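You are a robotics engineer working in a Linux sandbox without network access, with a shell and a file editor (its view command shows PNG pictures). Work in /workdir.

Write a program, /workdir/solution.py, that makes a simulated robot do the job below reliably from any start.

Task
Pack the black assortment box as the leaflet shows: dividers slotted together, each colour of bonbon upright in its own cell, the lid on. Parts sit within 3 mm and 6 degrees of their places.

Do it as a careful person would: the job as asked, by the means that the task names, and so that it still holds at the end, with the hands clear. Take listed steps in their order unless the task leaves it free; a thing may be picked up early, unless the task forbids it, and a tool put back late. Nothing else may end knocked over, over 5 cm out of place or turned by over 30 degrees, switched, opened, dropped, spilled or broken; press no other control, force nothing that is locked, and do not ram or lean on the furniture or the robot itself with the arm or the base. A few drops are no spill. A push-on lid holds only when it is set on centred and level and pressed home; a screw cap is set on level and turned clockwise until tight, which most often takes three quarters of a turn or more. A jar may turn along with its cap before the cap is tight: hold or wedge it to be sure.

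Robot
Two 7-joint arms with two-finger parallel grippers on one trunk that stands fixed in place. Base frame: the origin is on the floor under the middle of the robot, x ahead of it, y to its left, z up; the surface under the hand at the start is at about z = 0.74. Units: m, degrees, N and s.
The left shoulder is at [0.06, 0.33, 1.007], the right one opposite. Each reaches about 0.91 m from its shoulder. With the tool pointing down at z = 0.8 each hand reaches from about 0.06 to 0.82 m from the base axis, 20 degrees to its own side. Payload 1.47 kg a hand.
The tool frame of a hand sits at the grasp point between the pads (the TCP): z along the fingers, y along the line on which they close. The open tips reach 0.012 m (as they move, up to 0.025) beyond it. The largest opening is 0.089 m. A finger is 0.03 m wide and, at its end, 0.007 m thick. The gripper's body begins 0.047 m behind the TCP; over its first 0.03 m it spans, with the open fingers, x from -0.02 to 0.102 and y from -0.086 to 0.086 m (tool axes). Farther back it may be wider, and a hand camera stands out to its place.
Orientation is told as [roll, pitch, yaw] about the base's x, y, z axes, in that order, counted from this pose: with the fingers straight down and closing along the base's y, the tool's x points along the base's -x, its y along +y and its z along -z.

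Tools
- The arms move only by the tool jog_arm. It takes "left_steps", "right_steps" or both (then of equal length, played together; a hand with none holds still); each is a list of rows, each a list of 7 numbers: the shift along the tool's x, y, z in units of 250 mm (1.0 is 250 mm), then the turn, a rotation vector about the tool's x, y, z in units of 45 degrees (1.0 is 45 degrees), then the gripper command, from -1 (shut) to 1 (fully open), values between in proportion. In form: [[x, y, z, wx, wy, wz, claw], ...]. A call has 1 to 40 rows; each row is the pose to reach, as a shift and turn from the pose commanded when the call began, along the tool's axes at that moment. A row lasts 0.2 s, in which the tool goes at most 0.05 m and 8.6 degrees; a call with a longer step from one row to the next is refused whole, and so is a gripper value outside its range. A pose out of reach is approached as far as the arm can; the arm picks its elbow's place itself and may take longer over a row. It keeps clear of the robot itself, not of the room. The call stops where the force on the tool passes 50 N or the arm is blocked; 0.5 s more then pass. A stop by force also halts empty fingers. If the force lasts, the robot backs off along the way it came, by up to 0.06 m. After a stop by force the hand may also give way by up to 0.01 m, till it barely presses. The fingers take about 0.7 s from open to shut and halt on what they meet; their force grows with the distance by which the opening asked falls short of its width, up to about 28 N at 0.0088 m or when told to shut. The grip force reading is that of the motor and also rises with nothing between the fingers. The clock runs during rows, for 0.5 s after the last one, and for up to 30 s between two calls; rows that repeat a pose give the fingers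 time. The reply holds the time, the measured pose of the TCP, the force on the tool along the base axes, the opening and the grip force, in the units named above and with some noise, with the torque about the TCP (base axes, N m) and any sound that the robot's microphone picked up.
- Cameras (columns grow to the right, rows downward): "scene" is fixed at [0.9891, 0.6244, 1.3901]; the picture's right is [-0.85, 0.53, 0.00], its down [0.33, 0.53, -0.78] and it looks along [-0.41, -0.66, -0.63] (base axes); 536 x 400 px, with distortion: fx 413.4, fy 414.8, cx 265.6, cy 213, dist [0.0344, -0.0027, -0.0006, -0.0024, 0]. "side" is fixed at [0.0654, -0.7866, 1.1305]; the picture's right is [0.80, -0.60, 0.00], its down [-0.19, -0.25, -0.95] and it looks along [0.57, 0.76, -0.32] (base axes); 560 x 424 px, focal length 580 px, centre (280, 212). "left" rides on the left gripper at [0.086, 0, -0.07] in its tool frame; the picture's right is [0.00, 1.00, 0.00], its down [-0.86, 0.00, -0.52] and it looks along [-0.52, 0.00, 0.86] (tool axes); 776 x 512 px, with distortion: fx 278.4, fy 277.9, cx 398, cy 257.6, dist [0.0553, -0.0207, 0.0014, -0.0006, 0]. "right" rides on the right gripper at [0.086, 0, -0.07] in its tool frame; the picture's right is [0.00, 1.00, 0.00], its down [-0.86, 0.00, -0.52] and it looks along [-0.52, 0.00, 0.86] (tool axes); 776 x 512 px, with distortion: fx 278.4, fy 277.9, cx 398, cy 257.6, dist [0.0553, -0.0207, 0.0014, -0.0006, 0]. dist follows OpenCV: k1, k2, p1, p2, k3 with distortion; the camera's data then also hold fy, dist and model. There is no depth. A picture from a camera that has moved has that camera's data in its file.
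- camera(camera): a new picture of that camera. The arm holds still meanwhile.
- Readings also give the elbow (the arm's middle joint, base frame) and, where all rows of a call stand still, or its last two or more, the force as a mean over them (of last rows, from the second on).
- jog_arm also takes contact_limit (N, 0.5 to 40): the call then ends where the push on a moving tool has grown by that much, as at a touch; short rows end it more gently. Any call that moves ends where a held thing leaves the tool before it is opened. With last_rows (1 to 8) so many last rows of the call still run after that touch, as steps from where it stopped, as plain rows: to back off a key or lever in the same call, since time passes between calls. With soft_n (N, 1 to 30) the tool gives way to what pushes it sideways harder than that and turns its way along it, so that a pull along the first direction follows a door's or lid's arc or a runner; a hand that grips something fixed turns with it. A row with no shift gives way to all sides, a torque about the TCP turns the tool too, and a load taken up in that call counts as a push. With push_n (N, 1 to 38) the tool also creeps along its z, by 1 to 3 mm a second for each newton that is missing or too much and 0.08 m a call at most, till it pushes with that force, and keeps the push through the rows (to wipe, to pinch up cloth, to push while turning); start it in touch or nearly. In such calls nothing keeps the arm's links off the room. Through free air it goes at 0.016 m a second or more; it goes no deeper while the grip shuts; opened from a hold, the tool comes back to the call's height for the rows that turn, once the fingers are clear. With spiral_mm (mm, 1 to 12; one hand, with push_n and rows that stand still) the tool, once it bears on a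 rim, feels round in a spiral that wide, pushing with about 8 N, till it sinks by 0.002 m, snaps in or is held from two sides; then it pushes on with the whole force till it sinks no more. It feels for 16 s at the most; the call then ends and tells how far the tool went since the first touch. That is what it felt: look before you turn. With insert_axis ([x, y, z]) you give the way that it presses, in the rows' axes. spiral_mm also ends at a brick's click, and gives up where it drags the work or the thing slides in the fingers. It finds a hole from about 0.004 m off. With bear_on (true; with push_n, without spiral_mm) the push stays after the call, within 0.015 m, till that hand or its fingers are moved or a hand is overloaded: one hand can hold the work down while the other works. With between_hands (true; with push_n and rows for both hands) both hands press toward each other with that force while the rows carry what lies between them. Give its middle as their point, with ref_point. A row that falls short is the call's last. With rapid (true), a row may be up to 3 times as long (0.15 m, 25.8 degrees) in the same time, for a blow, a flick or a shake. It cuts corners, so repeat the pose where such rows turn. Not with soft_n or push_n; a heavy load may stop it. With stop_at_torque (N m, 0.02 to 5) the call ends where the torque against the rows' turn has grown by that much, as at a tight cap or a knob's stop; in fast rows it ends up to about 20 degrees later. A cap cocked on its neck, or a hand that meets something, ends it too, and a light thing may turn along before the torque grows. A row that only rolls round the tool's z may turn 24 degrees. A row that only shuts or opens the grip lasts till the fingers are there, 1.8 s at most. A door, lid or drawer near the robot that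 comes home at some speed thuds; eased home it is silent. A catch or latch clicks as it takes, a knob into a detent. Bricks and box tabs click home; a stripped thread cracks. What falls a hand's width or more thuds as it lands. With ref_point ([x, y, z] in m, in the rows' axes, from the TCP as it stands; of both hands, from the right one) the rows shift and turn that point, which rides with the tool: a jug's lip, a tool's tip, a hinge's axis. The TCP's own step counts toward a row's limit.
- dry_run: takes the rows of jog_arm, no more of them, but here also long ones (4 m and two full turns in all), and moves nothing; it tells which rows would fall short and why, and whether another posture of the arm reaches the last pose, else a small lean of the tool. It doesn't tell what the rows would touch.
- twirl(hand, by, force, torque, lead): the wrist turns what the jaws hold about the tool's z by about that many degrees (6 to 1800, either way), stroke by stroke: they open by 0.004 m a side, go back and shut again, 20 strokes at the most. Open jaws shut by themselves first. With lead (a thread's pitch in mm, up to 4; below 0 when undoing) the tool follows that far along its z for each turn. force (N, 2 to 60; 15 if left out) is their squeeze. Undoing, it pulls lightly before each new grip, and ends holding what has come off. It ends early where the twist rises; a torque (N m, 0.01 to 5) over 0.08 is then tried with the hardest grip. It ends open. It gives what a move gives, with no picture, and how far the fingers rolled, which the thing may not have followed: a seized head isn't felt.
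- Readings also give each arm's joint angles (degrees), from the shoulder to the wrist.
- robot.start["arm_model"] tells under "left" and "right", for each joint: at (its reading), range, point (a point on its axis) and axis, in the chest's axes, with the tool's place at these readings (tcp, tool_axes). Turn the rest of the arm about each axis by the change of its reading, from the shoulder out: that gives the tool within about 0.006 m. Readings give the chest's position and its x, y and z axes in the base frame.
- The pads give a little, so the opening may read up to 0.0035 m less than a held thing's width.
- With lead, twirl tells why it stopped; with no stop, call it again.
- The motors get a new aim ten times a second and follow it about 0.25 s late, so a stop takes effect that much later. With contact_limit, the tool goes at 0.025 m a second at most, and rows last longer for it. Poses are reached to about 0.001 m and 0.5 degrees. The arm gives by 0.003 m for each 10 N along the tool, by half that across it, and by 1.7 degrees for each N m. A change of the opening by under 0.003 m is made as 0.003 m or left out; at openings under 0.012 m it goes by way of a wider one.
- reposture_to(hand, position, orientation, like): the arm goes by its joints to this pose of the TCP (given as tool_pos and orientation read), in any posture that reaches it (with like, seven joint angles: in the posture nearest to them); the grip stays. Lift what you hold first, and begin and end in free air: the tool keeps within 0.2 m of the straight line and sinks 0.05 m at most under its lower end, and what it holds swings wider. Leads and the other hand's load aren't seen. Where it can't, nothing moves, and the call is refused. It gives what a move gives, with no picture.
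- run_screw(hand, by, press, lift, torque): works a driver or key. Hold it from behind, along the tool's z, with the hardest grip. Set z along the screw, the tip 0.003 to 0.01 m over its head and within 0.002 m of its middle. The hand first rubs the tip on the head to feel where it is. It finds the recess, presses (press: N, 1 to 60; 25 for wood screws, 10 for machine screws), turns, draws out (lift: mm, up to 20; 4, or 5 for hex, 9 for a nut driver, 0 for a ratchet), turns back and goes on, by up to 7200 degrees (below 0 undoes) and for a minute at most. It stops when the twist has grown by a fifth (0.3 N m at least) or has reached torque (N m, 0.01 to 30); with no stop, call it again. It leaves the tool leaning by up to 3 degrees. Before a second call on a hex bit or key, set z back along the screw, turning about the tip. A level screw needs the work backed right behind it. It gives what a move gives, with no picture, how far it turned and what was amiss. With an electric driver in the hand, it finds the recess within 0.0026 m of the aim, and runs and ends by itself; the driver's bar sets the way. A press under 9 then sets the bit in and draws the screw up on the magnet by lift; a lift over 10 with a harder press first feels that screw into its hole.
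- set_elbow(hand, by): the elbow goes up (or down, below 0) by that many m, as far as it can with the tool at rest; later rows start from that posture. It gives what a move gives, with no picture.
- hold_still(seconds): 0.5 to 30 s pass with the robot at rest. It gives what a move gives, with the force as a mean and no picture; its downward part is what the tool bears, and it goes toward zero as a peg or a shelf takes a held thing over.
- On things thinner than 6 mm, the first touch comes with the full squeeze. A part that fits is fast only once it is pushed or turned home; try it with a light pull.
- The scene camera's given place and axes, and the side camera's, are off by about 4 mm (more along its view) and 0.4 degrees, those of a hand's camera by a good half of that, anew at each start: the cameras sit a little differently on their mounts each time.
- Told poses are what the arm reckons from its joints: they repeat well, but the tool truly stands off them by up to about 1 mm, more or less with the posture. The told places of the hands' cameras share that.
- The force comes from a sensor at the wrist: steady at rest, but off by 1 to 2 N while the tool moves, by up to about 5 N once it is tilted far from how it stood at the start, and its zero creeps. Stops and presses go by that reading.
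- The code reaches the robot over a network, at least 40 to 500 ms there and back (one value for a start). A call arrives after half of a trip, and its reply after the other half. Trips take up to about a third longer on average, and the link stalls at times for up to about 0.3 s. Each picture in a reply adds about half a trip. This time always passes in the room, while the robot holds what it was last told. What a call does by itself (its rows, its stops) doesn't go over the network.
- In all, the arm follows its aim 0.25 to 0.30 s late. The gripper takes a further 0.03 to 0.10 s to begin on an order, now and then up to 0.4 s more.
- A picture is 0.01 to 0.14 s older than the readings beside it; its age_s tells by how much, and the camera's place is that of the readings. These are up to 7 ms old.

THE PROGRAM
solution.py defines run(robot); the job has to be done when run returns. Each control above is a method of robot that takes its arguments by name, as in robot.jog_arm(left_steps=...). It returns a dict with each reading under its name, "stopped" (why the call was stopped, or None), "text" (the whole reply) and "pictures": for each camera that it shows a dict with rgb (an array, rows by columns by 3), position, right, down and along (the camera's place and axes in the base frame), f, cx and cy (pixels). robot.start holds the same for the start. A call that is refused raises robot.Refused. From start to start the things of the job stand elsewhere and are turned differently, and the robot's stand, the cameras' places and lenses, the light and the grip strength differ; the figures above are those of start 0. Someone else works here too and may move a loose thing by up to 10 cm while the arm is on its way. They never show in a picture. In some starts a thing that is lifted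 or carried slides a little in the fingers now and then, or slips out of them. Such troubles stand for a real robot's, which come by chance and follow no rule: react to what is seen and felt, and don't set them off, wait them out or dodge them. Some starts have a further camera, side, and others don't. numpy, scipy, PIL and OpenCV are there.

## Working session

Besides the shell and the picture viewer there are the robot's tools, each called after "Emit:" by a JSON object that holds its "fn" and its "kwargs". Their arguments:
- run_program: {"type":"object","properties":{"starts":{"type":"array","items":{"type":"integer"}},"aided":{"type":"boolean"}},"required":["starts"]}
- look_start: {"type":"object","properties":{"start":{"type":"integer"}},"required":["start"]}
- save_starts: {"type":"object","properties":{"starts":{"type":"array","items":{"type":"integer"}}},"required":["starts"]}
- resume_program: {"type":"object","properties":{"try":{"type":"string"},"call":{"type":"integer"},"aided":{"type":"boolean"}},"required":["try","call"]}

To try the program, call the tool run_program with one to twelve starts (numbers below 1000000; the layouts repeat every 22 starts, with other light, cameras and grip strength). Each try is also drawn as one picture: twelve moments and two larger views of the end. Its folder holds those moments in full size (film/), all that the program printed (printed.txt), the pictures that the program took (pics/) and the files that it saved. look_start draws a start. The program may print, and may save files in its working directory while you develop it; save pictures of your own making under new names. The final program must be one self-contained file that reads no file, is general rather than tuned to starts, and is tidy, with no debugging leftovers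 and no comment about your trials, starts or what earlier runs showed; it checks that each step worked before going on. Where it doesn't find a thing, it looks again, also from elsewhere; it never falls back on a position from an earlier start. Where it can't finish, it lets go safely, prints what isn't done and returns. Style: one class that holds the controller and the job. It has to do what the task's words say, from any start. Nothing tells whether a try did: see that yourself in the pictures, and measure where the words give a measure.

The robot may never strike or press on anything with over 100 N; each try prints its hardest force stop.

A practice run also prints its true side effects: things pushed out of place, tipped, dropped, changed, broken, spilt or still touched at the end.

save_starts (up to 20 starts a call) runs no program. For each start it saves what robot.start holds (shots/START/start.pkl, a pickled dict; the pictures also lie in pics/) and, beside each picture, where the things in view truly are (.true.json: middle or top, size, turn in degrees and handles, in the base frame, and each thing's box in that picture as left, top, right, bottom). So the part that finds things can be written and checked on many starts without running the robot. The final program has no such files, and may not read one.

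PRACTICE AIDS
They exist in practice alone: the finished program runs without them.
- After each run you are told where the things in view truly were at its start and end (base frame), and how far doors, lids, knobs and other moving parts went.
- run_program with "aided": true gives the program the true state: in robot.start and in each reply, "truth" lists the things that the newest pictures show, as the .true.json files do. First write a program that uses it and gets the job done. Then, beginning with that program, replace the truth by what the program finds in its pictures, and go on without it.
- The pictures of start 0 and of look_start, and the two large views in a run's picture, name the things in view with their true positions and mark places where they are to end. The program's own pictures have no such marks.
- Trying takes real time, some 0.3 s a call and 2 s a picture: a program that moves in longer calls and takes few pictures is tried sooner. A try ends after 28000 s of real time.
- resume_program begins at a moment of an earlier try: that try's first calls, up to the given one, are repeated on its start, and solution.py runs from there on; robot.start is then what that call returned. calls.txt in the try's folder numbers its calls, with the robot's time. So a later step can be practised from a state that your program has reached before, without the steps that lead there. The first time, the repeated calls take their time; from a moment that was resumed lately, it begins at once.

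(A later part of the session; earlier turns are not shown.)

```bash
cd /workdir && cat tools/lg.sh; cat /tmp/x.py; tools/lg.sh 044_start81 | cut -c1-220 | head -120
```

```text
#!/bin/sh
# compact log view: lg.sh run [awk-from-pattern]
awk -v p="${2:-.}" '$0~p{f=1} f' /workdir/runs/$1/log.txt | sed 's/the commanded pose.*//; s/stopped in row [0-9]* ([a-z]* hand): the force on the tool changed by as much as was asked/TOUCH/' | grep -v ' LOOK ' | grep -v 'park/rest' | cut -c1-${3:-190}
def run(robot):
    try:
        s = revive(robot, '042_start81', 9)
        s.forget(*[t for t in s.sightings if t.name == 'long divider'])
        s.start_afresh('long divider', 'left')
        s.put(*STEPS[0]); s.park()
    except Exception: L('!!', _tb.format_exc()); print(_tb.format_exc()[-300:])
    dump()
   !! start_afresh long divider left
   !! search long divider
4 t62 start_afresh/search/look_down/travel l [450.1 106.9 879.7] e[-0.8 0.2 -0.4]0.2 F[-0.4 -0.3 0.6] g88.7/0.1 q[58 -29 4]
6 t64 start_afresh/search/look_down/travel l [521.3 177.3 879.9] e[0.4 0.6 -0.2]0.1 F[-0.4 -0.5 0.4] g88.7/0.0 q[53 -36 -20]
   FIT refit_box box [653.2 -42.7 740.0] y-89.8 l0.0 d[-0.2 -0.0 -0.0][0.0 -0.0 0.0] 1.00/2 TRUE [653 -40 751] y-90 t0
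   FIT fallen long divider [564.5 73.1 741.3] y3.7 l90.0 d[0.0 0.0 0.0][0.0 0.0 0.0] 0.81/107 TRUE [566 63 741] y4 t90
== PUT long divider at call 7
   PLAN long divider [565 73 741] lean 90 left yaw -176 tilt 0 cost 3.73 crowd 3.90 room 0.093 twist 29 spare 0.112
8 t69 take/travel l [615.2 65.4 815.4] e[0.7 0.1 -0.2]0.2 F[0.4 0.2 0.0] g27.9/0.1 q[50 -31 15]
   FIT confirm long divider [563.3 73.9 740.0] y3.6 l90.0 d[-1.2 0.8 -1.3][0.0 -0.1 0.1] 0.97/70 TRUE [566 63 741] y4 t90
10 t73 take l [613.3 65.9 770.2] e[-0.3 -0.1 0.9]0.3 F[0.2 -0.1 0.2] g27.6/0.0 q[49 -29 14] TOUCH; 
   FIT study long divider [563.4 73.8 740.3] y3.6 l89.5 d[0.1 -0.1 0.3][-0.5 0.0 -0.2] 0.87/125 TRUE [566 63 741] y4 t90
   FIT study long divider [563.9 73.8 740.3] y3.6 l89.2 d[0.5 -0.0 -0.0][-0.3 0.0 -0.3] 0.74/53 TRUE [566 63 741] y4 t90
12 t74 take/let_go/set_gap l [613.2 65.7 770.2] e[-0.1 -0.2 0.0]0.0 F[0.1 -0.6 0.0] g27.6/0.1 q[49 -29 14]
13 t75 take/let_go l [613.0 65.6 814.7] e[-0.1 -0.4 -0.5]0.1 F[-0.1 0.1 -1.1] g27.6/0.1 q[50 -30 15]
   !! take failed long divider
   PLAN long divider [565 52 740] lean 90 right yaw -176 tilt 0 cost 4.04 crowd 4.12 room 0.105 twist -33 spare 0.056
15 t84 take/travel r [600.9 65.4 814.2] e[0.3 0.3 -0.3]0.3 F[0.2 0.0 0.3] g27.9/0.0 q[50 -22 24]
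   FIT confirm long divider [564.4 52.0 740.1] y3.5 l90.1 d[-0.4 0.1 -0.3][-0.1 0.2 -0.1] 0.94/68 TRUE [566 63 741] y4 t90
17 t88 take r [600.7 65.6 770.0] e[0.3 0.3 0.8]0.3 F[0.1 -0.1 0.4] g27.9/0.1 q[49 -20 23] TOUCH; 
   FIT study long divider [564.5 52.1 740.4] y3.4 l90.2 d[0.2 0.1 0.3][-0.1 0.0 0.2] 0.85/123 TRUE [566 63 741] y4 t90
   FIT study long divider [564.9 52.2 740.8] y3.4 l90.3 d[0.4 0.1 0.4][-0.1 -0.0 -0.1] 0.78/56 TRUE [566 63 741] y4 t90
19 t89 take/let_go/set_gap r [600.8 65.6 770.1] e[0.1 0.0 0.1]0.0 F[0.2 0.0 0.1] g27.9/0.2 q[49 -20 23]
20 t90 take/let_go r [599.7 65.2 814.8] e[-0.8 -0.3 -0.2]0.1 F[-0.4 0.2 0.0] g27.9/0.1 q[50 -21 24]
   !! take failed long divider
   PLAN long divider [565 52 740] lean 90 right yaw -176 tilt 0 cost 7.74 crowd 7.81 room 0.093 twist -32 spare 0.045
21 t91 take/travel r [613.5 65.5 814.8] e[-0.1 -0.5 0.2]0.5 F[0.3 0.0 0.2] g27.9/0.1 q[48 -21 24]
   FIT confirm long divider [564.5 51.9 740.2] y3.5 l90.2 d[-0.3 0.0 -0.3][-0.2 0.1 -0.2] 0.94/68 TRUE [566 63 741] y4 t90
23 t95 take r [613.3 65.7 769.8] e[-0.1 -0.3 0.3]0.4 F[0.1 0.1 1.0] g27.9/0.0 q[48 -20 23] TOUCH; 
   FIT study long divider [564.3 51.9 740.2] y3.5 l90.1 d[-0.2 0.0 0.0][0.1 -0.0 0.4] 0.83/120 TRUE [566 63 741] y4 t90
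   FIT study long divider [564.3 51.9 740.2] y3.5 l90.1 d[-0.0 0.0 -0.0][-0.0 -0.0 0.1] 0.74/53 TRUE [566 63 741] y4 t90
25 t96 take/let_go/set_gap r [613.5 65.8 769.9] e[0.2 0.1 0.1]0.0 F[0.0 -0.1 0.2] g27.9/0.0 q[48 -20 23]
26 t97 take/let_go r [613.1 65.8 814.4] e[0.2 -0.2 -0.4]0.0 F[0.4 0.2 0.0] g27.9/0.1 q[48 -20 24]
   !! take failed long divider
   PLAN long divider [563 74 740] lean 90 left yaw -177 tilt 0 cost 7.70 crowd 7.89 room 0.105 twist 30 spare 0.124
28 t106 take/travel l [600.6 64.3 815.8] e[0.2 -0.9 1.3]0.1 F[-0.1 0.0 0.2] g27.9/0.1 q[52 -32 15]
   FIT confirm long divider [563.4 73.8 739.9] y3.6 l89.9 d[0.2 -0.2 -0.5][-0.1 0.2 -0.0] 0.97/70 TRUE [566 63 741] y4 t90
30 t109 take l [600.2 65.0 770.1] e[-0.7 -0.2 1.1]0.2 F[-0.2 0.2 -0.1] g27.6/0.1 q[50 -29 14] TOUCH; 
   FIT study long divider [563.5 73.9 740.6] y3.6 l89.8 d[0.1 0.0 0.7][-0.1 -0.0 0.2] 0.94/136 TRUE [566 63 741] y4 t90
   FIT study long divider [563.3 73.9 740.5] y3.6 l89.7 d[-0.1 0.0 -0.1][-0.1 -0.0 -0.1] 0.92/66 TRUE [566 63 741] y4 t90
32 t110 take/let_go/set_gap l [600.3 64.9 770.2] e[0.1 -0.1 0.1]0.1 F[-0.2 0.1 -0.3] g27.6/0.2 q[50 -29 14]
33 t112 take/let_go l [599.5 64.6 815.1] e[-0.5 -0.4 0.0]0.1 F[0.1 0.2 -0.3] g27.9/0.0 q[51 -31 16]
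   !! take failed long divider
   PLAN long divider [563 74 740] lean 90 left yaw -177 tilt 0 cost 7.75 crowd 6.96 room 0.125 twist 30 spare 0.140
34 t113 take/travel l [581.2 64.2 814.4] e[-0.3 0.1 0.0]0.1 F[0.1 0.2 -0.1] g27.6/0.2 q[53 -31 16]
   FIT confirm long divider [564.3 73.9 740.6] y3.6 l90.0 d[1.1 -0.2 0.2][-0.0 0.2 -0.1] 0.96/69 TRUE [566 63 741] y4 t90
36 t116 take l [583.4 63.8 770.1] e[0.6 -0.2 0.6]0.1 F[0.1 -0.1 -0.2] g27.6/0.1 q[51 -28 15] TOUCH; 
   FIT study long divider [563.8 73.8 740.6] y3.6 l89.6 d[-0.5 -0.1 -0.0][-0.4 -0.0 0.2] 0.90/129 TRUE [566 63 741] y4 t90
   FIT study long divider [563.7 73.7 740.4] y3.6 l89.6 d[-0.1 -0.0 -0.1][-0.0 0.0 -0.1] 0.92/66 TRUE [566 63 741] y4 t90
38 t117 take/let_go/set_gap l [583.5 63.7 770.2] e[0.1 -0.1 0.1]0.0 F[0.2 0.1 -0.3] g27.6/0.1 q[51 -28 15]
39 t118 take/let_go l [582.5 64.4 815.0] e[-0.7 0.6 -0.1]0.1 F[0.1 0.1 -0.6] g27.9/0.1 q[52 -30 17]
   !! take failed long divider
   PLAN long divider [564 74 741] lean 90 left yaw -176 tilt 0 cost 4.68 crowd 4.87 room 0.105 twist 30 spare 0.124
40 t119 take/travel l [600.7 64.8 814.7] e[-0.2 -0.2 -0.1]0.2 F[0.0 0.1 -0.4] g27.9/0.1 q[50 -29 16]
   FIT confirm long divider [563.6 73.9 740.2] y3.6 l90.2 d[-0.2 0.1 -0.4][0.2 0.1 -0.1] 0.97/70 TRUE [566 63 741] y4 t90
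42 t122 take l [601.1 65.0 770.1] e[0.0 -0.1 0.8]0.3 F[-0.3 0.7 1.0] g27.6/0.1 q[48 -27 15]
   FIT study long divider [563.6 73.9 740.5] y3.6 l90.0 d[0.1 -0.0 0.3][-0.2 -0.0 0.1] 0.93/134 TRUE [566 63 741] y4 t90
   FIT study long divider [563.4 73.9 740.3] y3.6 l90.0 d[-0.3 -0.0 -0.2][0.0 -0.0 -0.2] 0.89/64 TRUE [566 63 741] y4 t90
44 t124 take/let_go/set_gap l [601.1 65.0 770.1] e[0.0 -0.1 0.6]0.2 F[0.0 0.4 0.9] g27.9/0.5 q[48 -27 15]
45 t125 take/let_go l [600.7 65.8 813.7] e[-0.1 0.8 -0.8]0.1 F[0.3 0.1 -0.3] g27.9/0.0 q[49 -29 16]
   !! take failed long divider
   PLAN long divider [565 52 741] lean 90 left yaw 4 tilt -0 cost 5.15 crowd 4.09 room 0.166 twist -150 spare 0.124
46 t131 take/travel l [600.9 65.3 814.7] e[0.2 0.1 0.0]0.2 F[0.2 0.1 0.0] g27.9/0.0 q[23 3 -149]
   FIT confirm long divider [565.9 52.5 740.4] y3.6 l90.1 d[0.8 0.6 -0.1][-0.1 -0.0 0.5] 0.97/62 TRUE [566 63 741] y4 t90
48 t134 take l [602.0 65.5 770.1] e[-0.1 -0.4 0.9]0.3 F[-0.5 0.5 1.8] g27.6/0.1 q[23 4 -149]
   FIT study long divider [565.9 52.1 740.9] y3.7 l90.6 d[0.1 -0.4 0.5][-0.5 -0.0 -0.2] 0.87/104 TRUE [566 63 741] y4 t90
   FIT study long divider [566.4 52.1 740.7] y3.6 l90.5 d[0.5 -0.0 -0.2][0.1 0.1 0.2] 0.93/52 TRUE [566 63 741] y4 t90
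50 t135 take/let_go/set_gap l [602.0 65.5 770.0] e[-0.1 -0.2 0.5]0.3 F[-0.4 0.6 2.2] g27.6/0.1 q[23 4 -149]
51 t137 take/let_go l [602.5 66.4 813.9] e[0.3 0.5 -0.6]0.1 F[-0.1 0.4 -0.6] g27.9/0.0 q[22 4 -149]
   !! take failed long divider
   PLAN long divider [565 52 741] lean 90 right yaw -176 tilt 0 cost 8.58 crowd 7.71 room 0.144 twist -34 spare 0.087
53 t148 take/travel r [563.6 63.3 812.7] e[-0.2 0.4 -1.7]0.3 F[0.3 -0.1 0.3] g27.9/0.1 q[52 -19 26]
   FIT confirm long divider [565.2 51.9 740.4] y3.5 l90.2 d[0.1 0.0 -0.2][-0.2 0.1 0.0] 0.92/66 TRUE [566 63 741] y4 t90
55 t150 take r [564.5 63.3 768.0] e[0.2 0.3 -1.2]0.1 F[0.1 0.1 0.2] g27.9/0.0 q[51 -18 26]
   FIT study long divider [565.2 51.9 741.0] y3.5 l90.4 d[0.0 -0.1 0.7][-0.2 -0.0 0.2] 0.83/119 TRUE [566 63 741] y4 t90
   FIT study long divider [565.1 51.8 741.0] y3.5 l90.2 d[-0.0 -0.1 -0.1][0.1 -0.0 0.0] 0.75/54 TRUE [566 63 741] y4 t90
57 t152 take/let_go/set_gap r [564.2 63.1 768.5] e[-0.2 0.0 -0.4]0.1 F[0.0 0.0 0.3] g27.9/0.0 q[51 -18 26]
58 t153 take/let_go r [563.8 62.6 813.2] e[-0.2 -0.6 -0.7]0.2 F[0.3 0.0 0.2] g27.9/0.1 q[52 -18 26]
   !! take failed long divider
   PLAN long divider [564 74 741] lean 90 left yaw -177 tilt 0 cost 5.02 crowd 5.20 room 0.105 twist 30 spare 0.123
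60 t161 take/travel l [601.7 64.9 815.3] e[0.5 -0.2 0.3]0.1 F[0.1 0.4 -0.2] g27.9/0.0 q[23 4 32]
   FIT confirm long divider [563.6 74.1 740.1] y3.6 l89.9 d[-0.3 0.3 -0.9][-0.1 0.1 0.2] 0.97/70 TRUE [566 63 741] y4 t90
62 t165 take l [601.1 65.6 770.2] e[0.1 0.1 0.9]0.3 F[0.1 0.6 0.3] g27.6/0.0 q[23 4 32] TOUCH; 
   FIT study long divider [563.7 74.0 740.7] y3.6 l89.7 d[0.1 -0.1 0.6][-0.3 0.0 0.2] 0.93/134 TRUE [566 63 741] y4 t90
   FIT study long divider [563.3 73.9 740.4] y3.6 l89.8 d[-0.4 -0.1 -0.3][0.2 -0.0 -0.2] 0.89/64 TRUE [566 63 741] y4 t90
64 t166 take/let_go/set_gap l [601.2 65.4 770.2] e[0.1 -0.2 0.0]0.1 F[0.1 0.5 -0.3] g27.6/0.0 q[23 4 32]
65 t167 take/let_go l [600.8 65.8 815.2] e[-0.2 0.2 0.0]0.1 F[0.3 0.5 -0.4] g27.9/0.1 q[23 4 32]
   !! take failed long divider
   PLAN long divider [565 52 741] lean 90 left yaw 4 tilt -1 cost 5.41 crowd 4.35 room 0.166 twist -150 spare 0.125
66 t173 take/travel l [600.4 65.4 815.1] e[-0.1 0.1 0.0]0.4 F[0.0 0.5 -0.1] g27.9/0.1 q[-3 36 -132]
   FIT confirm long divider [566.2 52.5 740.4] y3.7 l90.1 d[1.2 0.4 -0.4][-0.1 -0.0 0.8] 0.97/62 TRUE [566 63 741] y4 t90
68 t177 take l [603.0 65.4 769.8] e[0.4 -0.5 0.7]0.7 F[0.3 0.2 1.4] g27.9/0.1 q[-2 34 -132] TOUCH; 
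   FIT study long divider [566.3 52.1 740.6] y3.7 l90.3 d[0.0 -0.4 0.2][-0.2 -0.0 0.0] 0.92/110 TRUE [566 63 741] y4 t90
   FIT study long divider [566.5 52.1 740.5] y3.6 l90.1 d[0.2 -0.0 -0.1][0.2 0.1 0.1] 0.95/53 TRUE [566 63 741] y4 t90
70 t178 take/let_go/set_gap l [602.9 65.5 769.9] e[-0.1 0.1 0.1]0.2 F[0.0 1.0 0.2] g27.9/0.0 q[-2 34 -132]
71 t179 take/let_go l [602.9 65.9 814.9] e[0.2 0.1 0.1]0.1 F[0.1 0.7 -0.3] g27.9/0.0 q[-3 36 -133]
   !! take failed long divider
   PLAN long divider [565 52 741] lean 90 right yaw -176 tilt 1 cost 7.31 crowd 6.44 room 0.144 twist -34 spare 0.088
74 !! REPOSTURE left [23.7, -32.9, -39.0, 138.0, -21.3, 70.0, -3.0] None
75 t193 take/travel r [562.4 63.3 813.4] e[-1.2 0.3 -1.3]0.3 F[0.1 0.1 0.1] g27.9/0.0 q[52 -19 26]
   FIT confirm long divider [565.2 51.8 740.4] y3.5 l89.9 d[0.1 -0.2 -0.4][0.1 0.2 -0.0] 0.92/66 TRUE [566 63 741] y4 t90
77 t196 take r [562.6 62.8 767.9] e[-1.6 0.1 -1.4]0.3 F[0.3 0.1 0.2] g27.9/0.1 q[51 -17 25]
   FIT study long divider [565.2 51.9 740.6] y3.5 l89.9 d[0.0 0.1 0.2][-0.1 -0.0 0.5] 0.83/119 TRUE [566 63 741] y4 t90
   FIT study long divider [565.2 51.9 740.8] y3.5 l90.1 d[0.0 0.1 0.1][-0.2 -0.0 -0.0] 0.74/53 TRUE [566 63 741] y4 t90
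79 t197 take/let_go/set_gap r [562.8 62.8 768.2] e[-0.9 0.0 -0.7]0.2 F[0.0 0.1 0.1] g27.9/0.1 q[51 -17 25]
80 t198 take/let_go r [562.0 62.4 813.2] e[-1.3 -0.2 -0.7]0.2 F[0.1 0.4 -0.4] g27.9/0.0 q[53 -20 25]
   !! take failed long divider
   PLAN long divider [564 74 741] lean 90 left yaw -176 tilt 0 cost 5.51 crowd 5.69 room 0.105 twist 30 spare 0.123
82 t208 take/travel l [601.4 64.9 815.2] e[0.2 -0.2 0.6]0.2 F[0.1 0.6 -0.1] g27.9/0.0 q[42 -20 20]
   FIT confirm long divider [563.7 73.5 740.5] y3.6 l89.8 d[-0.1 -0.4 -0.2][-0.2 0.1 0.2] 0.97/70 TRUE [566 63 741] y4 t90
84 t211 take l [601.6 65.1 770.5] e[0.5 0.2 0.9]0.4 F[0.5 0.0 -0.2] g27.6/0.0 q[41 -18 20]
   FIT study long divider [563.7 73.5 740.7] y3.6 l89.8 d[-0.0 0.0 0.2][-0.1 0.0 0.2] 0.93/134 TRUE [566 63 741] y4 t90
   FIT study long divider [563.4 73.5 740.5] y3.6 l89.8 d[-0.3 0.0 -0.2][0.0 0.0 -0.1] 0.89/64 TRUE [566 63 741] y4 t90
86 t213 take/let_go/set_gap l [601.7 65.0 770.3] e[0.4 0.1 0.4]0.2 F[-0.1 0.4 1.2] g27.6/0.1 q[41 -18 20]
87 t214 take/let_go l [600.8 65.0 814.7] e[-0.3 0.0 -0.2]0.2 F[0.2 0.5 -0.4] g27.9/0.0 q[42 -19 21]
   !! take failed long divider
   PLAN long divider [564 74 741] lean 90 left yaw -176 tilt 0 cost 7.50 crowd 6.73 room 0.140 twist 31 spare 0.155
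88 t216 take/travel l [564.4 63.3 814.5] e[0.1 0.4 -0.0]0.3 F[0.4 0.2 -0.8] g27.9/0.1 q[47 -22 22]
   FIT confirm long divider [564.2 73.6 740.6] y3.7 l89.8 d[0.4 -0.2 -0.0][-0.2 0.2 0.3] 0.96/69 TRUE [566 63 741] y4 t90
90 t219 take l [564.8 62.3 769.1] e[0.1 -0.4 -0.4]0.3 F[0.5 0.7 -0.8] g27.6/0.1 q[45 -19 20]
```

```bash
cd /workdir && cat src/vision.py | sed -n 1,330p
```

```text
"""Packs the black assortment box: the dividers, a bonbon in each cell, then the lid.

Lengths are in metres and angles in degrees. A pose is a 4 x 4 matrix. The frame of the box, a
divider or the lid lies in the middle of its foot with x along its length; that of a bonbon lies
in the middle of its dome. Things are found with the hand cameras: roughly by their colour, then
exactly by fitting the edges of their shape to the pictures.
"""
from contextlib import suppress
from itertools import product
from types import SimpleNamespace as Record

import cv2
import numpy as np
from numpy.linalg import inv, norm
from scipy.spatial.transform import Rotation

# The table and the things of the job.
TABLE = 0.74
AREA, MAP_CELL = np.array([(0.26, -0.75), (1.10, 0.60)]), 0.004
BOX_INSIDE, BOX_OUTSIDE, BOX_FLANGE = (0.0619, 0.041), (0.0648, 0.0437), 0.0489
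FLOOR, RIM, PITCH = 0.0062, 0.022, 0.042
DIVIDERS = {'long divider': 0.123, 'short divider': 0.081}
THICK, HIGH, BEVEL = 0.0024, 0.022, 0.0007
HOLDER_FLOOR, HOLDER_DEPTH, SLAB = 0.004, 0.008, 0.008
DOME, DARK_CORE, DOME_HEIGHT, CUP_TOP = 0.014, 0.0134, 0.012, -0.0013
LID_TOP, BOW_TOP, LID_SEAT = 0.0338, 0.0496, 0.006

# Half the length, half the width and the height of each thing with corners.
BLOCKS = {'box': (*BOX_OUTSIDE, RIM), 'lid': (0.069, 0.048, LID_TOP),
          **{name: (length / 2, THICK / 2, HIGH) for name, length in DIVIDERS.items()}}

# Tones are log red/green, log green/blue and log brightness, each relative to the wood.
GREY, CELL_FLOOR = np.array([-0.11, -0.19]), (-0.07, -0.06, -0.2)
FLAVOURS = {'cherry': (0.80, -0.12, -0.35), 'lime': (-0.32, 0.57, -0.28),
            'lemon': (0.00, 0.85, -0.1), 'coconut': (-0.10, -0.16, 0.2),
            'apricot': (0.38, 0.51, -0.12), 'espresso': (0.12, -0.08, -0.8),
            'rose': (0.25, -0.33, -0.05), 'blueberry': (0.15, -0.75, -0.15)}

# What grows across an edge, going outward, as weights of red, green and blue.
FROM_DARK, FROM_GOLD, FROM_RED, ANY = (0.5, 0.4, 0.1), (-0.5, -0.4, 0.9), (-0.9, 0.6, 0.3), (0, 0, 0)

X, Y, Z = np.eye(3)
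OPEN = 0.0887


def changed(record, **changes):
    return Record(**{**vars(record), **changes})


# Geometry

def frame(place=(0, 0, 0), axes=np.eye(3)):
    pose = np.eye(4)
    pose[:3, :3], pose[:3, 3] = axes, place
    return pose


def turn(axis, angle):
    return frame(axes=Rotation.from_rotvec(np.radians(angle) * axis).as_matrix())


def apply(pose, points):
    return np.asarray(points) @ pose[:3, :3].T + pose[:3, 3]


def unit(vectors):
    return vectors / (norm(vectors, axis=-1, keepdims=True) + 1e-12)


def wrap(angle):
    return (angle + 180) % 360 - 180


def bearing(vector):
    return np.degrees(np.arctan2(vector[1], vector[0]))


def lean(pose):
    """The angle between a thing's z axis and the vertical."""
    return np.degrees(np.arccos(np.clip(pose[2, 2], -1, 1)))


def lean_alike(a, b):
    return a[:3, 2] @ b[:3, 2] > 0.88


def apart(a, b):
    return norm(a[:3, 3] - b[:3, 3])


def tip_depth(gap):
    """How far the finger tips reach beyond the TCP at this opening."""
    return np.sqrt(0.05 ** 2 - (gap / 2 - 0.0105) ** 2) - 0.0249


CAMERA = frame((0.086, 0, -0.07), np.array([(0, 1, 0), (-0.8559, 0, -0.5172), (-0.5172, 0, 0.8559)]).T)


# Pictures

def told_camera(picture):
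    axes = np.array([picture['right'], picture['down'], picture['along']]).T
    return frame(picture['position'], Rotation.from_matrix(axes).as_matrix())


def make_view(picture, tool, mount, gap):
    """A hand camera's picture with its lens, its place, its tones and the part clear of the fingers."""
    view = Record(focal=np.array([picture['f'], picture.get('fy', picture['f'])]),
                  centre=np.array([picture['cx'], picture['cy']]),
                  dist=np.array(picture.get('dist', np.zeros(5)), float),
                  image=cv2.GaussianBlur(picture['rgb'].astype(np.float32), (0, 0), 0.6),
                  tool=tool, camera=mount, gap=gap)
    view.clear = np.zeros(view.image.shape[:2], np.uint8)
    view.clear[3:int(view.centre[1] + 0.7 * view.focal[1]), 3:-3] = 1
    tip, half = tip_depth(gap), gap / 2
    sections = [[(0.0155, half, 0.0075, tip), (0.017, half, 0.008, tip - 0.02)],
                [(0.017, half, 0.012, tip - 0.018), (0.017, half, 0.018, tip - 0.04)],
                [(0.014, half, 0.02, tip - 0.038), (0.018, 0.004, 0.052, -0.056)]]
    for side, section in product((-1, 1), sections):
        corners = [(s * x, side * (y + t * width), z) for x, y, width, z in section for s in (-1, 1) for t in (0, 1)]
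        cv2.fillConvexPoly(view.clear, cv2.convexHull(project(view, corners).round().astype(np.int32)), 0)
    view.camera = tool @ mount
    logs = np.log(view.image + 4) - wood_colour(view)
    view.tone = np.dstack([-np.diff(logs), logs.max(2)]).astype(np.float32)
    return view


def wood_colour(view):
    """The log colour of the table top: the commonest hue near that of wood."""
    pixels = view.image[::4, ::4][view.clear[::4, ::4] > 0]
    logs = np.log(pixels[pixels[:, 1] >= min(50, np.median(pixels[:, 1]))] + 4)
    hues, hue = -np.diff(logs), np.array([0.17, 0.28])
    for radius in (0.22, 0.12, 0.07, 0.05):
        distance = norm(hues - hue, axis=1)
        near = distance <= max(radius, distance.min())
        hue = np.median(hues[near], 0)
    return np.median(logs[near], 0)


def project(view, points):
    local = (np.asarray(points) - view.camera[:3, 3]) @ view.camera[:3, :3]
    x, y = (local[..., k] / np.maximum(local[..., 2], 1e-3) for k in (0, 1))
    k1, k2, p1, p2, k3 = view.dist
    r = np.minimum(x * x + y * y, 3.0)
    gain = 1 + r * (k1 + r * (k2 + r * k3))
    bent = np.stack([x * gain + 2 * p1 * x * y + p2 * (r + 2 * x * x),
                     y * gain + 2 * p2 * x * y + p1 * (r + 2 * y * y)], -1)
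    return np.clip(bent * view.focal + view.centre, -5000, 5000)


def on_level(view, pixels, height):
    """Where the rays through these pixels meet the level plane at this height."""
    lens = np.array([(view.focal[0], 0, view.centre[0]), (0, view.focal[1], view.centre[1]), (0, 0, 1)])
    flat = cv2.undistortPoints(np.array(pixels, float).reshape(-1, 1, 2), lens, view.dist).reshape(-1, 2)
    rays = np.c_[flat, np.ones(len(flat))] @ view.camera[:3, :3].T
    return view.camera[:3, 3] + rays * (view.camera[2, 3] - height) / np.maximum(-rays[:, 2:], 0.05)


def sample(image, pixels):
    """The image at these pixels, 0 outside it."""
    flat = pixels.reshape(-1, 1, 2).astype(np.float32)
    parts = [cv2.remap(image, flat[k:k + 30000], None, cv2.INTER_LINEAR) for k in range(0, len(flat), 30000)]
    return np.concatenate(parts or [image[:0, 0, None]]).reshape(pixels.shape[:-1] + image.shape[2:])


def patches(view, mask, height):
    """The patches of a mask that are wholly in sight, as rectangles on the level plane at this height."""
    bridge = 1 + 2 * int(np.ceil(0.004 * view.focal[0] / (view.camera[2, 3] - height)))
    mask = cv2.morphologyEx(mask.astype(np.uint8), cv2.MORPH_CLOSE, np.ones((bridge, bridge), np.uint8)) & view.clear
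    inside = cv2.erode(view.clear, np.ones((3, 3), np.uint8))
    for contour in cv2.findContours(mask, cv2.RETR_LIST, cv2.CHAIN_APPROX_NONE)[0]:
        if len(contour) < 40 or not inside[contour[:, 0, 1], contour[:, 0, 0]].all():
            continue
        outline = on_level(view, contour[:, 0], height)[:, :2]
        middle, sides, yaw = cv2.minAreaRect(outline.astype(np.float32))
        if ((AREA[0] < middle) & (middle < AREA[1])).all():
            yield Record(length=max(sides), width=min(sides),
                         pose=frame((*middle, TABLE)) @ turn(Z, yaw + 90 * (sides[1] > sides[0])))


def table_grid(step):
    x, y = np.meshgrid(*(np.arange(low, high, step) for low, high in AREA.T), indexing='ij')
    return np.dstack([x, y, np.full_like(x, TABLE)])


# Shapes. Each gives the edges seen from an eye as rows of point, tangent, outward and colour change.

def edges_at(points, tangents, outward, change):
    return np.stack(np.broadcast_arrays(points, tangents, outward, change), 1)


def edge(start, end, outward, change, count):
    start, run = np.array(start, float), np.subtract(end, start)
    return edges_at(start + np.outer((np.arange(count) + 0.5) / count, run), unit(run), outward, change)


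def finger_edges(gap):
    """The fingers in the frame in which the camera is meant to sit."""
    tip, parts = tip_depth(gap), []
    for side in (-1, 1):
        def at(x, y, z):
            return x / 1000, side * (gap / 2 + y / 1000), tip + z / 1000
        parts += [edge(at(-14.43, 0.07, -8), at(-14.43, 0.07, -26), -side * Y, FROM_DARK, 14),
                  edge(at(8, 0.19, -0.49), at(-8, 0.19, -0.49), -side * Y, FROM_DARK, 14),
                  edge(at(16.09, 6.92, -6), at(16.09, 6.92, -15), side * Y, FROM_DARK, 8),
                  edge(at(8.04, 13.9, -19), at(8.04, 13.9, -31), side * Y, FROM_DARK, 10),
                  edge(at(13.74, 2.8, 0.67), at(13.74, 5.2, 0.67), Z, FROM_DARK, 8)]
    edges = np.concatenate(parts)
    edges[:, 0] -= CAMERA[:3, 3]
    edges[:, :3] = edges[:, :3] @ CAMERA[:3, :3]
    return edges


def box_edges(eye):
    parts = []
    for k, side in product((0, 1), (-1, 1)):
        out, along = side * (X, Y)[k], (Y, X)[k]
        foot = (0.071, BOX_FLANGE)[k]
        steps = [(BOX_OUTSIDE[k], 0.0201), (foot, 0.006), (foot, 0.0)]
        reach, height = max(steps, key=lambda step: (step[0] - eye @ out) / (eye[2] - step[1]))
        if k == 1 or reach < foot:
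            middle = out * reach + Z * height
            parts.append(edge(middle - 0.036 * along, middle + 0.036 * along, out, FROM_DARK, 24))
        middle = out * BOX_INSIDE[k] + Z * (RIM if eye @ out > BOX_INSIDE[k] else FLOOR)
        for low, high in ([(-34, -9), (9, 34)], [(-54, -30), (-12, 12), (30, 54)])[k]:
            parts.append(edge(middle + along * low / 1000, middle + along * high / 1000, -out, FROM_DARK, 10))
    return np.concatenate(parts)


def block_edges(eye, low, high, change, counts):
    """The outline of an upright block between two corners."""
    middle, half = np.add(low, high) / 2, np.subtract(high, low) / 2
    parts = []
    for k, s, t in product(range(3), (-1, 1), (-1, 1)):
        along, a, b = np.roll(np.eye(3), -k, 0) * [[1], [s], [t]]
        centre = middle + (a + b) * half
        if counts[k] and ((eye - centre) @ a > 0) != ((eye - centre) @ b > 0):
            parts.append(edge(centre - 0.9 * along * half, centre + 0.9 * along * half, a + b, change, counts[k]))
    return np.concatenate(parts)


def divider_edges(eye, length, hidden):
    """A divider's outline with its bevelled foot; where the foot is hidden, also the ends of its bright top."""
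    corner = np.array((length / 2, THICK / 2, HIGH))
    edges = block_edges(eye, corner * (-1, -1, hidden / HIGH), corner, FROM_GOLD, (24, 4, 8 * (hidden < HIGH)))
    edges[:, 0, 0] *= np.interp(edges[:, 0, 2], (0, 0.001), (1 - 2 * BEVEL / length, 1))
    return np.r_[edges, block_edges(eye, corner * (-1, -1, 1), corner, FROM_GOLD, (0, 6, 0))] if hidden else edges


def lid_edges(eye):
    """The ribbon and the bow: the rest of the lid is clear."""
    parts = []
    for end, side in product((-1, 1), (-1, 1)):
        parts.append(edge((end * 0.036, side * 0.0039, LID_TOP), (end * 0.064, side * 0.0039, LID_TOP),
                          side * Y, FROM_RED, 10))
        if side * eye[1] < 0.008:
            parts.append(edge((end * 0.014, side * 0.0077, BOW_TOP), (end * 0.02, side * 0.0077, BOW_TOP),
                              side * Y, FROM_RED, 4))
        if side > 0 and end * eye[0] < 0.06:
            parts.append(edge((end * 0.0692, -0.003, LID_TOP), (end * 0.0692, 0.003, LID_TOP), end * X, FROM_RED, 10))
    return np.concatenate(parts)


def bonbon_edges(eye, flavour, in_cell):
    """The dome's outline, the foot of its paper cup and, where the dome is the lighter, the cup's rim."""
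    sight, around, dark = unit(eye), np.radians(np.arange(0, 360, 10))[:, None], flavour == 'espresso'
    across = unit(np.cross(sight, Z + 1e-3 * X))
    out = np.cos(around) * across + np.sin(around) * np.cross(across, sight)
    share = DOME / norm(eye)
    size = DARK_CORE if dark and in_cell else DOME
    points = size * (share * sight + np.sqrt(1 - share ** 2) * out)
    parts = [edges_at(points, np.cross(sight, out), out, FROM_DARK if dark else ANY)[points[:, 2] > CUP_TOP + 0.001]]
    out = np.cos(around) * X + np.sin(around) * Y
    for radius, height, way in [(0.0132, -DOME_HEIGHT, -Z), (0.0139, CUP_TOP, Z)][:2 - dark]:
        points = radius * out + height * Z
        facing = (unit(eye - points) * out).sum(1) * (-1 if way[2] < 0 and eye[2] < height else 1)
        parts.append(edges_at(points, np.cross(Z, out), way, FROM_DARK)[facing > 0.12])
    if abs(sight[2]) < 0.8:
        parts += [edge(side * 0.0134 * across - 0.011 * Z, side * 0.0143 * across - 0.002 * Z,
                       side * across, FROM_DARK, 3) for side in (-1, 1)]
    return np.concatenate(parts)


# Fitting

def edge_offsets(view, pixels, normals, change, reach):
    """How far along each normal the strongest edge of the right kind lies, and whether there is one."""
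    steps = np.arange(-reach - 1.5, reach + 1.6, 0.5)
    profile = sample(view.image, pixels[:, None] + steps[:, None] * normals[:, None])
    slope = (profile[:, 4:] + profile[:, 3:-1] - profile[:, 1:-3] - profile[:, :-4]) / 2
    slope = np.where(change.any(1)[:, None], (slope * change[:, None]).sum(2), norm(slope, axis=2) / 1.4)
    best = slope[:, 1:-1].argmax(1) + 1
    before, peak, after = (slope[np.arange(len(best)), best + k] for k in (-1, 0, 1))
    offsets = steps[best + 2] + 0.25 * (before - after) / np.minimum(before - 2 * peak + after, -1e-6)
    found = (peak > 8) & (peak >= before) & (peak >= after)
    return np.where(found, offsets, 0), found


def fit(shape, pose, views, slack, reaches=(6, 4, 2, 2)):
    """Moves a pose until the edges of its shape lie on those in the pictures.

    slack holds the expected error of the pose along (mm) and about (degrees) its own axes. The
    result also tells how many edge points were confirmed, their share of those in sight, and the
    doubt that is left about the place along each axis.
    """
    stiffness = np.diag(1 / np.r_[np.array(slack[:3]) / 1000, np.radians(slack[3:])].clip(1e-6) ** 2)
    moved = np.zeros(6)
    for reach in reaches:
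        rows = []
        for view in views:
            local = changed(view, camera=inv(pose) @ view.camera)
            edges = shape(local.camera[:3, 3])
            edges = edges[sample(view.clear, project(local, edges[:, 0])) > 0]
            pixels = project(local, edges[:, 0])
            flow = (project(local, edges[:, :1] + 1e-5 * np.eye(3)) - pixels[:, None]) / 1e-5
            tangents, outward = (np.einsum('nk,nkj->nj', edges[:, k], flow) for k in (1, 2))
            normals = unit(tangents[:, ::-1] * (-1, 1))
            normals *= np.sign((normals * outward).sum(1, keepdims=True))
            pull = np.einsum('nkj,nj->nk', flow, normals)
            rows.append(np.c_[pull, np.cross(edges[:, 0], pull),
                              np.transpose(edge_offsets(view, pixels, normals, edges[:, 3], reach))])
        rows = np.concatenate(rows)
        effect, offsets, found = rows[:, :6], rows[:, 6], rows[:, 7] > 0
        step = np.zeros(6)
        for k in range(8):
            misfit = (offsets - effect @ step) / max(0.6, reach * 0.6 ** k / 1.5)
            weights = found / (1 + misfit ** 2) ** 2 / (0.2 + 0.003 * len(rows))
            doubt = inv(effect.T * weights @ effect + stiffness)
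            step = doubt @ (effect.T @ (weights * offsets) - stiffness @ moved)
        moved += step
```

```bash
cd /workdir && cat src/vision.py | sed -n 330,641p
```

```text
        moved += step
        pose = pose @ frame(step[:3], Rotation.from_rotvec(step[3:]).as_matrix())
    count = (found & (abs(offsets - effect @ step) < 1)).sum()
    return Record(pose=pose, count=count, share=count / max(len(rows), 1), doubt=np.sqrt(doubt.diagonal()[:3]))


def good(fits, share, count):
    """The fits that the pictures confirm, the best first."""
    return sorted((f for f in fits if f.share > share and f.count >= count), key=lambda f: -f.share * f.count)


def fit_mount(views):
    """The true place of a hand camera on its gripper, from where it sees the open fingers."""
    edges = finger_edges(views[0].gap)
    views = [changed(view, camera=frame(), clear=np.ones_like(view.clear)) for view in views]
    fits = good((fit(lambda eye: edges, frame(guess), views, (4, 4, 4, 0.23, 0.23, 0.23), (14, 8, 4, 2, 2))
                 for guess in product((0, -0.004, 0.004), (0, -0.004, 0.004), (0, -0.008, 0.008))), 0.5, 0)
    if not fits:
        raise RuntimeError('a hand camera does not show its fingers')
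    return CAMERA @ inv(fits[0].pose)


# Finding things

def is_same(a, b, distance=0.022):
    return a.name == b.name and apart(a.pose, b.pose) < distance


def fit_thing(name, pose, views, slack, reaches=(5, 3, 2, 2), hidden=0.0):
    """Fits the shape that goes with a thing's name; hidden is how deep the thing stands in a slot or cell."""
    def shape(eye):
        if name in DIVIDERS:
            return divider_edges(eye, DIVIDERS[name], hidden)
        if name in FLAVOURS:
            return bonbon_edges(eye, name, hidden > 0)
        return box_edges(eye) if name == 'box' else lid_edges(eye)
    return Record(name=name, hidden=hidden, **vars(fit(shape, pose, views, slack, reaches)))


def refine(thing, views, reaches=(4, 3, 2, 2)):
    """Fits a thing anew, leaving it as free to lean as the place where it stands allows."""
    if thing.name in FLAVOURS:
        slack = (3, 3, 3, *[6 * (lean(thing.pose) > 1)] * 2, 0)
    else:
        slack = (3, 3, 0.8, 0, 0, 3) if thing.hidden else (3, 3, 3, 2, 2, 3)
    return fit_thing(thing.name, thing.pose, views, slack, reaches, thing.hidden)


def find_boxes(view):
    guesses = [p.pose for p in patches(view, view.tone[..., 2] < -0.7, TABLE + RIM / 2)
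               if 0.115 < p.length < 0.19 and 0.075 < p.width < 0.15]
    return good((fit_thing('box', pose, [view], (8, 8, 1, 0, 0, 5), (8, 5, 3, 2)) for pose in guesses), 0.6, 80)


def guess_lids(view, lift):
    """Poses of a lid, this high over the table, under each red patch that is as long as its ribbon."""
    red = (view.tone[..., 0] > 0.3) & (view.tone[..., 0] - view.tone[..., 1] > 0.55)
    return [patch.pose @ frame(lift * Z) for patch in patches(view, red, TABLE + LID_TOP + lift)
            if 0.11 < patch.length < 0.18 and patch.width < 0.06]


def find_lids(view):
    fits = [fit_thing('lid', pose, [view], (6, 6, 4, 1, 2, 8), (8, 5, 3, 2)) for pose in guess_lids(view, 0)]
    return good(fits, 0.65, 30)


def find_fallen_lid(views):
    """The lid where it may lie aslant on the box or on something else; it takes two views."""
    ribbon = frame(LID_TOP * Z)
    guesses = [pose @ ribbon @ frame(aside * Y) @ turn(Y, tilt) @ inv(ribbon)
               for view in views for lift in (0.005, 0.018, 0.031) for pose in guess_lids(view, lift)
               for aside, tilt in product((-0.009, 0, 0.009), (-12, 0, 12))]
    return good((fit_thing('lid', pose, views, (5, 5, 5, 8, 6, 6), (8, 5, 3, 2, 2)) for pose in guesses), 0.65, 45)[:1]


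def is_gold(tone):
    return (tone[..., 1] > 0.25) & (abs(tone[..., 0]) < 0.25)


def find_dividers(view):
    """The dividers that stand in the holder."""
    fits = []
    for patch in patches(view, is_gold(view.tone), TABLE + 0.019):
        if 0.07 < patch.length < 0.15 and patch.width < 0.025:
            name = 'long divider' if patch.length > 0.11 else 'short divider'
            pose = patch.pose @ frame(HOLDER_FLOOR * Z)
            fits.append(fit_thing(name, pose, [view], (4, 3, 1, 0, 0, 3), hidden=HOLDER_DEPTH))
    return good(fits, 0.6, 25)


def gold_image(view, known):
    """1 where a view shows gold, -1 where it doesn't, 0 on the fingers and on known dividers."""
    gold = np.float32(2 * is_gold(view.tone) - 1) * view.clear
    for thing in known:
        length, width, height = np.add(BLOCKS[thing.name], 0.0015)
        corners = apply(thing.pose, list(product((-length, length), (-width, width), (0, height))))
        cv2.fillConvexPoly(gold, cv2.convexHull(project(view, corners).round().astype(np.int32)), 0)
    return cv2.GaussianBlur(gold, (0, 0), 0.8)


def sift_poses(name, places, views, golds):
    """The poses near these places in which a divider covers the most gold, bred from random ones."""
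    random = np.random.default_rng(0)
    face = np.array(list(product(np.linspace(-0.48, 0.48, 13) * DIVIDERS[name], [0], (-0.009, 0, 0.009))))
    trials = np.c_[random.choice(places, 6000), random.uniform((0, -20, 0), (180, 20, 180), (6000, 3))]
    for spread in (1.0, 0.7, 0.5, 0.35, 0.25, 0.15, 0.1):
        axes = Rotation.from_euler('xyz', trials[:, 3:], degrees=True).as_matrix()
        points = trials[:, None, :3] + face @ axes.transpose(0, 2, 1)
        score = sum(sample(gold, project(view, points)).mean(1)
                    * (0.12 + abs((unit(trials[:, :3] - view.camera[:3, 3]) * axes[..., 1]).sum(1)))
                    for view, gold in zip(views, golds))
        best = np.argsort(-score)[:80]
        poses = [frame(trials[k, :3], axes[k]) @ frame(-HIGH / 2 * Z) for k in best[:40:8]]
        trials = np.tile(trials[best], (30, 1))
        trials[80:] += spread * random.normal(0, (0.005, 0.005, 0.004, 14, 5, 5), trials[80:].shape)
    return poses


def find_fallen(name, views, known, allowed):
    """The divider that lies or stands anyhow and isn't one of the known ones; it takes two views."""
    golds, grid = [gold_image(view, known) for view in views], table_grid(0.002)
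    layers = grid + np.arange(0.001, 0.04, 0.004)[:, None, None, None] * Z
    golden = sum(sample(gold, project(view, layers)) for view, gold in zip(views, golds)) > 1.2
    spots = cv2.dilate(np.uint8(golden.any(0) & allowed(grid)), np.ones((4, 4), np.uint8))
    count, labels, boxes, _ = cv2.connectedComponentsWithStats(spots)
    poses = [pose for k in range(1, count) if 0.002 * np.hypot(*boxes[k, 2:4]) > 0.06
             for pose in sift_poses(name, layers[golden & (labels == k)], views, golds)]
    fits = [fit_thing(name, pose, views, (4, 4, 4, 10, 4, 4), (8, 5, 3, 2, 2)) for pose in poses]
    return [right_way_up(found, views) for found in good(fits, 0.6, 50) if found.doubt[0] < 0.001][:1]


def right_way_up(divider, views):
    """A divider's fit, turned over if its slots show at the other edge, and levelled if it lies nearly flat."""
    long = divider.name == 'long divider'
    depths = np.arange(3, 8) / 1000
    slots = list(product((-PITCH / 2, PITCH / 2), [0], HIGH - depths) if long else product([0], [0], depths))

    def closed(pose):
        gold = np.mean([sample(view.tone, project(view, apply(pose, slots)))[:, 1] for view in views])
        return gold - 0.08 * pose[2, 2]

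    def rolled(angle):
        return divider.pose @ frame(HIGH / 2 * Z) @ turn(X, angle) @ frame(-HIGH / 2 * Z)

    roll = (bearing(divider.pose[2, 1:3]) + 90) % 180 - 90
    roll = roll if abs(roll) < 15 else 0.0
    return changed(divider, pose=min(rolled(roll), rolled(roll + 180), key=closed))


def facing_axes(view, places):
    """For each place, two axes square to the line of sight and the direction to the camera."""
    sight = unit(view.camera[:3, 3] - places)
    across = unit(np.cross(Y, sight))
    return np.stack([across, np.cross(sight, across), sight], -2)


def tones_round(view, places, offsets):
    """The tones at these offsets, square to the line of sight, from each place."""
    return sample(view.tone, project(view, places[:, None] + offsets @ facing_axes(view, places)[:, :2]))


def likeness(tones, flavour):
    """From 0 to 1: how well tones suit a flavour's dome, in glare or in shade."""
    hue, known = tones[..., :2] - GREY, FLAVOURS[flavour][:2] - GREY
    strength = (hue @ known / (known @ known)).clip(0.58, 1.3)
    shade = (abs(tones[..., 2] - FLAVOURS[flavour][2]) - 0.3).clip(0)
    return (1.4 - np.hypot(norm(hue - strength[..., None] * known, axis=-1), 0.5 * shade) / 0.14).clip(0, 1)


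RING = np.array([turn(Z, angle)[:2, 0] for angle in range(0, 360, 30)])
STANCES = [np.eye(4)] + [turn(Z, yaw) @ turn(Y, tilt) for tilt in (26, 56, 88) for yaw in range(0, 360, 24)]
UPTURNED = [turn(Y, 180)] + [turn(Z, yaw) @ turn(Y, tilt) for tilt in (120, 150) for yaw in range(0, 360, 45)]


def match_bonbon(view, place):
    """The flavour and pose of a bonbon near a place that best explain the tones there."""
    cell, half, search = 0.0014, 14, 6
    steps = cell * np.arange(-half - search, half + search + 1)
    offsets = np.dstack(np.meshgrid(steps, steps, indexing='ij'))
    tones = tones_round(view, place[None], offsets.reshape(-1, 2)).reshape(offsets.shape[:2] + (3,))
    dark = np.interp(-tones[..., 2], (0.2, 0.6, 1.4), (0, 0.5, 1))
    layers = np.float32([likeness(tones, flavour) for flavour in FLAVOURS] + [dark])
    windows = np.lib.stride_tricks.sliding_window_view(layers, (2 * half + 1,) * 2, (1, 2))
    windows = windows.reshape(len(FLAVOURS) + 1, (2 * search + 1) ** 2, -1)

    axes = facing_axes(view, place)
    ups = np.array([axes @ stance[:3, 2] for stance in STANCES])
    flat = offsets[search:-search, search:-search].reshape(-1, 2)
    slant, way = norm(ups[:, :2], axis=1), unit(ups[:, :2] + 1e-9)
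    along, across = flat @ way.T, flat @ (way[:, ::-1] * (-1, 1)).T
    bulge = abs(ups[:, 2]) * np.sqrt((0.0137 ** 2 - across ** 2).clip(0))
    height = np.sqrt((DOME ** 2 - (flat ** 2).sum(1, keepdims=True)).clip(0))
    dome = (height > 0) & (along * slant + height * ups[:, 2] > CUP_TOP)
    cup = (abs(across) < 0.0137) & (along > -DOME_HEIGHT * slant - bulge) & (along < CUP_TOP * slant + bulge) & ~dome
    in_dome, in_cup = windows[:-1] @ np.float32(dome), windows[-1] @ np.float32(cup)
    score = in_dome + in_cup - 0.4 * (dome | cup).sum(0)
    score[..., 0] += 12
    flavour, shift, stance = np.unravel_index(score.argmax(), score.shape)
    shift_xy = cell * (np.array(divmod(shift, 2 * search + 1)) - search)
    return Record(flavour=list(FLAVOURS)[flavour], pose=frame(place + shift_xy @ axes[:2]) @ STANCES[stance],
                  dome=(in_dome[flavour, shift, stance] + 1) / (dome[:, stance].sum() + 2),
                  cup=(in_cup[shift, stance] + 20) / (cup[:, stance].sum() + 20))


def find_bonbons(view, allowed, height=0.016):
    """The bonbons in sight at the places that allowed accepts, the clearest first, all taken as upright."""
    grid = table_grid(0.003) + height * Z
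    pixels = project(view, grid)
    likely = (sample(view.clear, pixels) > 0) & (norm(sample(view.tone, pixels), axis=2) > 0.17) & allowed(grid)
    inner, outer = (tones_round(view, grid[likely], radius * RING) for radius in (0.0095, 0.0185))
    score = np.zeros(likely.shape, np.float32)
    score[likely] = (norm(outer - inner, axis=2) / 0.35).clip(0, 1).mean(1)
    score = cv2.blur(score, (2, 2))
    peaks = (score > 0.45) & (score == cv2.dilate(score, np.ones((9, 9), np.uint8)))
    fits = []
    for place in grid[peaks][np.argsort(-score[peaks])][:40]:
        match = match_bonbon(view, place)
        if match.dome > 0.6 and match.cup > 0.45:
            tilt = 8 * (lean(match.pose) > 1)
            fits.append(fit_thing(match.flavour, match.pose, [view], (3, 3, 4, tilt, tilt, 0), (4, 3, 2, 2)))
    fits = [changed(found, pose=frame(found.pose[:3, 3])) for found in good(fits, 0.6, 16)]
    return [f for k, f in enumerate(fits) if all(apart(f.pose, other.pose) > 0.022 for other in fits[:k])]


def shifted(bonbon, seen):
    """A new fit of a bonbon, turned as the bonbon was thought to be."""
    return changed(seen, pose=frame(seen.pose[:3, 3], bonbon.pose[:3, :3]))


def has_its_colour(bonbon, view):
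    return likeness(tones_round(view, bonbon.pose[None, :3, 3], 0.007 * RING), bonbon.name).mean() > 0.3


def cup_for_dome(bonbon, view):
    """The share of a bonbon that is as brown as its cup where its dome should show."""
    place, up = bonbon.pose[:3, 3], bonbon.pose[:3, 2]
    dome = np.c_[0.008 * RING, np.full(len(RING), 0.0115)] @ facing_axes(view, place) @ up > 0.002
    tones = tones_round(view, place[None], 0.008 * RING)
    return np.mean(dome & (tones[..., 2] < -0.7) & (likeness(tones, 'espresso') > likeness(tones, bonbon.name) + 0.2))


def best_stance(bonbon, views):
    """A bonbon fitted anew: as it was thought to stand, unless another stance suits the views much better."""
    def merit(found):
        return found.share - lean(found.pose) / 1000 - 0.4 * np.mean([cup_for_dome(found, view) for view in views])

    best = refine(bonbon, views)
    if merit(best) < 0.8 - lean(best.pose) / 1000:
        place = frame(best.pose[:3, 3])
        others = [fit_thing(bonbon.name, place @ stance, views, (3, 3, 3, tilt, tilt, 0), (7, 4, 3, 2, 2))
                  for stance in STANCES[:1] + STANCES[1::2] + UPTURNED for tilt in [10 * (lean(stance) > 1)]]
        best = max([best] + others, key=lambda found: merit(found) + 0.07 * (found is best))
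    for level in (TABLE + DOME_HEIGHT, TABLE + SLAB + DOME_HEIGHT):
        if lean(best.pose) < 8 and abs(best.pose[2, 3] - level) < 0.0035:
            best = fit_thing(best.name, frame((*best.pose[:2, 3], level)), views, (3, 3, 0.3, 0, 0, 0), (4, 3, 2, 2))
    return best


def offset_in_cell(name, seat, view):
    """How far a bonbon stands from the middle of its cell; None if it isn't seen upright there."""
    bright = changed(view, image=2 * view.image)
    fits = [fit_thing(name, seat @ frame((x, y, 0)), [bright], (3, 3, 0.3, 0, 0, 0), hidden=HIGH)
            for x, y in product((-0.004, 0, 0.004), repeat=2)]
    return next(((found.pose - seat)[:3, 3] * (1, 1, 0)
                 for found in good(fits, 0.6, 22)[:1] if has_its_colour(found, view)), None)


def find_filled(seats, view):
    """The one of these cells whose pale floor is covered, or None."""
    tones = tones_round(view, np.array(seats)[:, :3, 3], 0.006 * RING)
    unlike = norm((tones - CELL_FLOOR) * (1, 1, 0.5), axis=2).mean(1)
    return seats[unlike.argmax()] if unlike.max() > 0.19 else None


def bare_table(views):
    """The cells of the table's map in which one of the views shows wood."""
    grid = table_grid(MAP_CELL)
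    bare = np.zeros(grid.shape[:2], bool)
    for view in views:
        pixels = project(view, grid)
        tone = sample(view.tone, pixels)
        wood = (sample(view.clear, pixels) > 0) & (norm(tone[..., :2], axis=2) < 0.11) & (tone[..., 2] > -0.7)
        _, labels, sizes, _ = cv2.connectedComponentsWithStats(
            cv2.morphologyEx(np.uint8(wood), cv2.MORPH_OPEN, np.ones((3, 3), np.uint8)), connectivity=4)
        bare |= (labels > 0) & (sizes[labels, cv2.CC_STAT_AREA] * MAP_CELL ** 2 > 0.008)
    return bare


def distance_map(taken):
    return cv2.distanceTransform(np.uint8(~taken), cv2.DIST_L2, 5).clip(0, 1000) * MAP_CELL


def read_map(distances, points):
    cells = ((points[..., :2] - AREA[0]) / MAP_CELL).round().astype(int).clip(0, np.array(distances.shape) - 1)
    return distances[cells[..., 0], cells[..., 1]]


def within(pose, half, points):
    """Which points lie over a rectangle of these half sides about a pose."""
    return (abs(apply(inv(pose), points)[..., :2]) < half).all(-1)


def distance_to(thing, points):
    """Roughly how far points are from a thing's surface; the box counts with its walls alone."""
    local = apply(inv(thing.pose), points)
    if thing.name in FLAVOURS:
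        return norm(local, axis=1) - DOME
    length, width, height = BLOCKS[thing.name]
    level = (abs(local[:, :2]) - (length, width)).max(1)
    if thing.name == 'box':
        level = np.maximum(level, -0.003 - level)
    return np.maximum(level, abs(local[:, 2] - height / 2) - height / 2)
```

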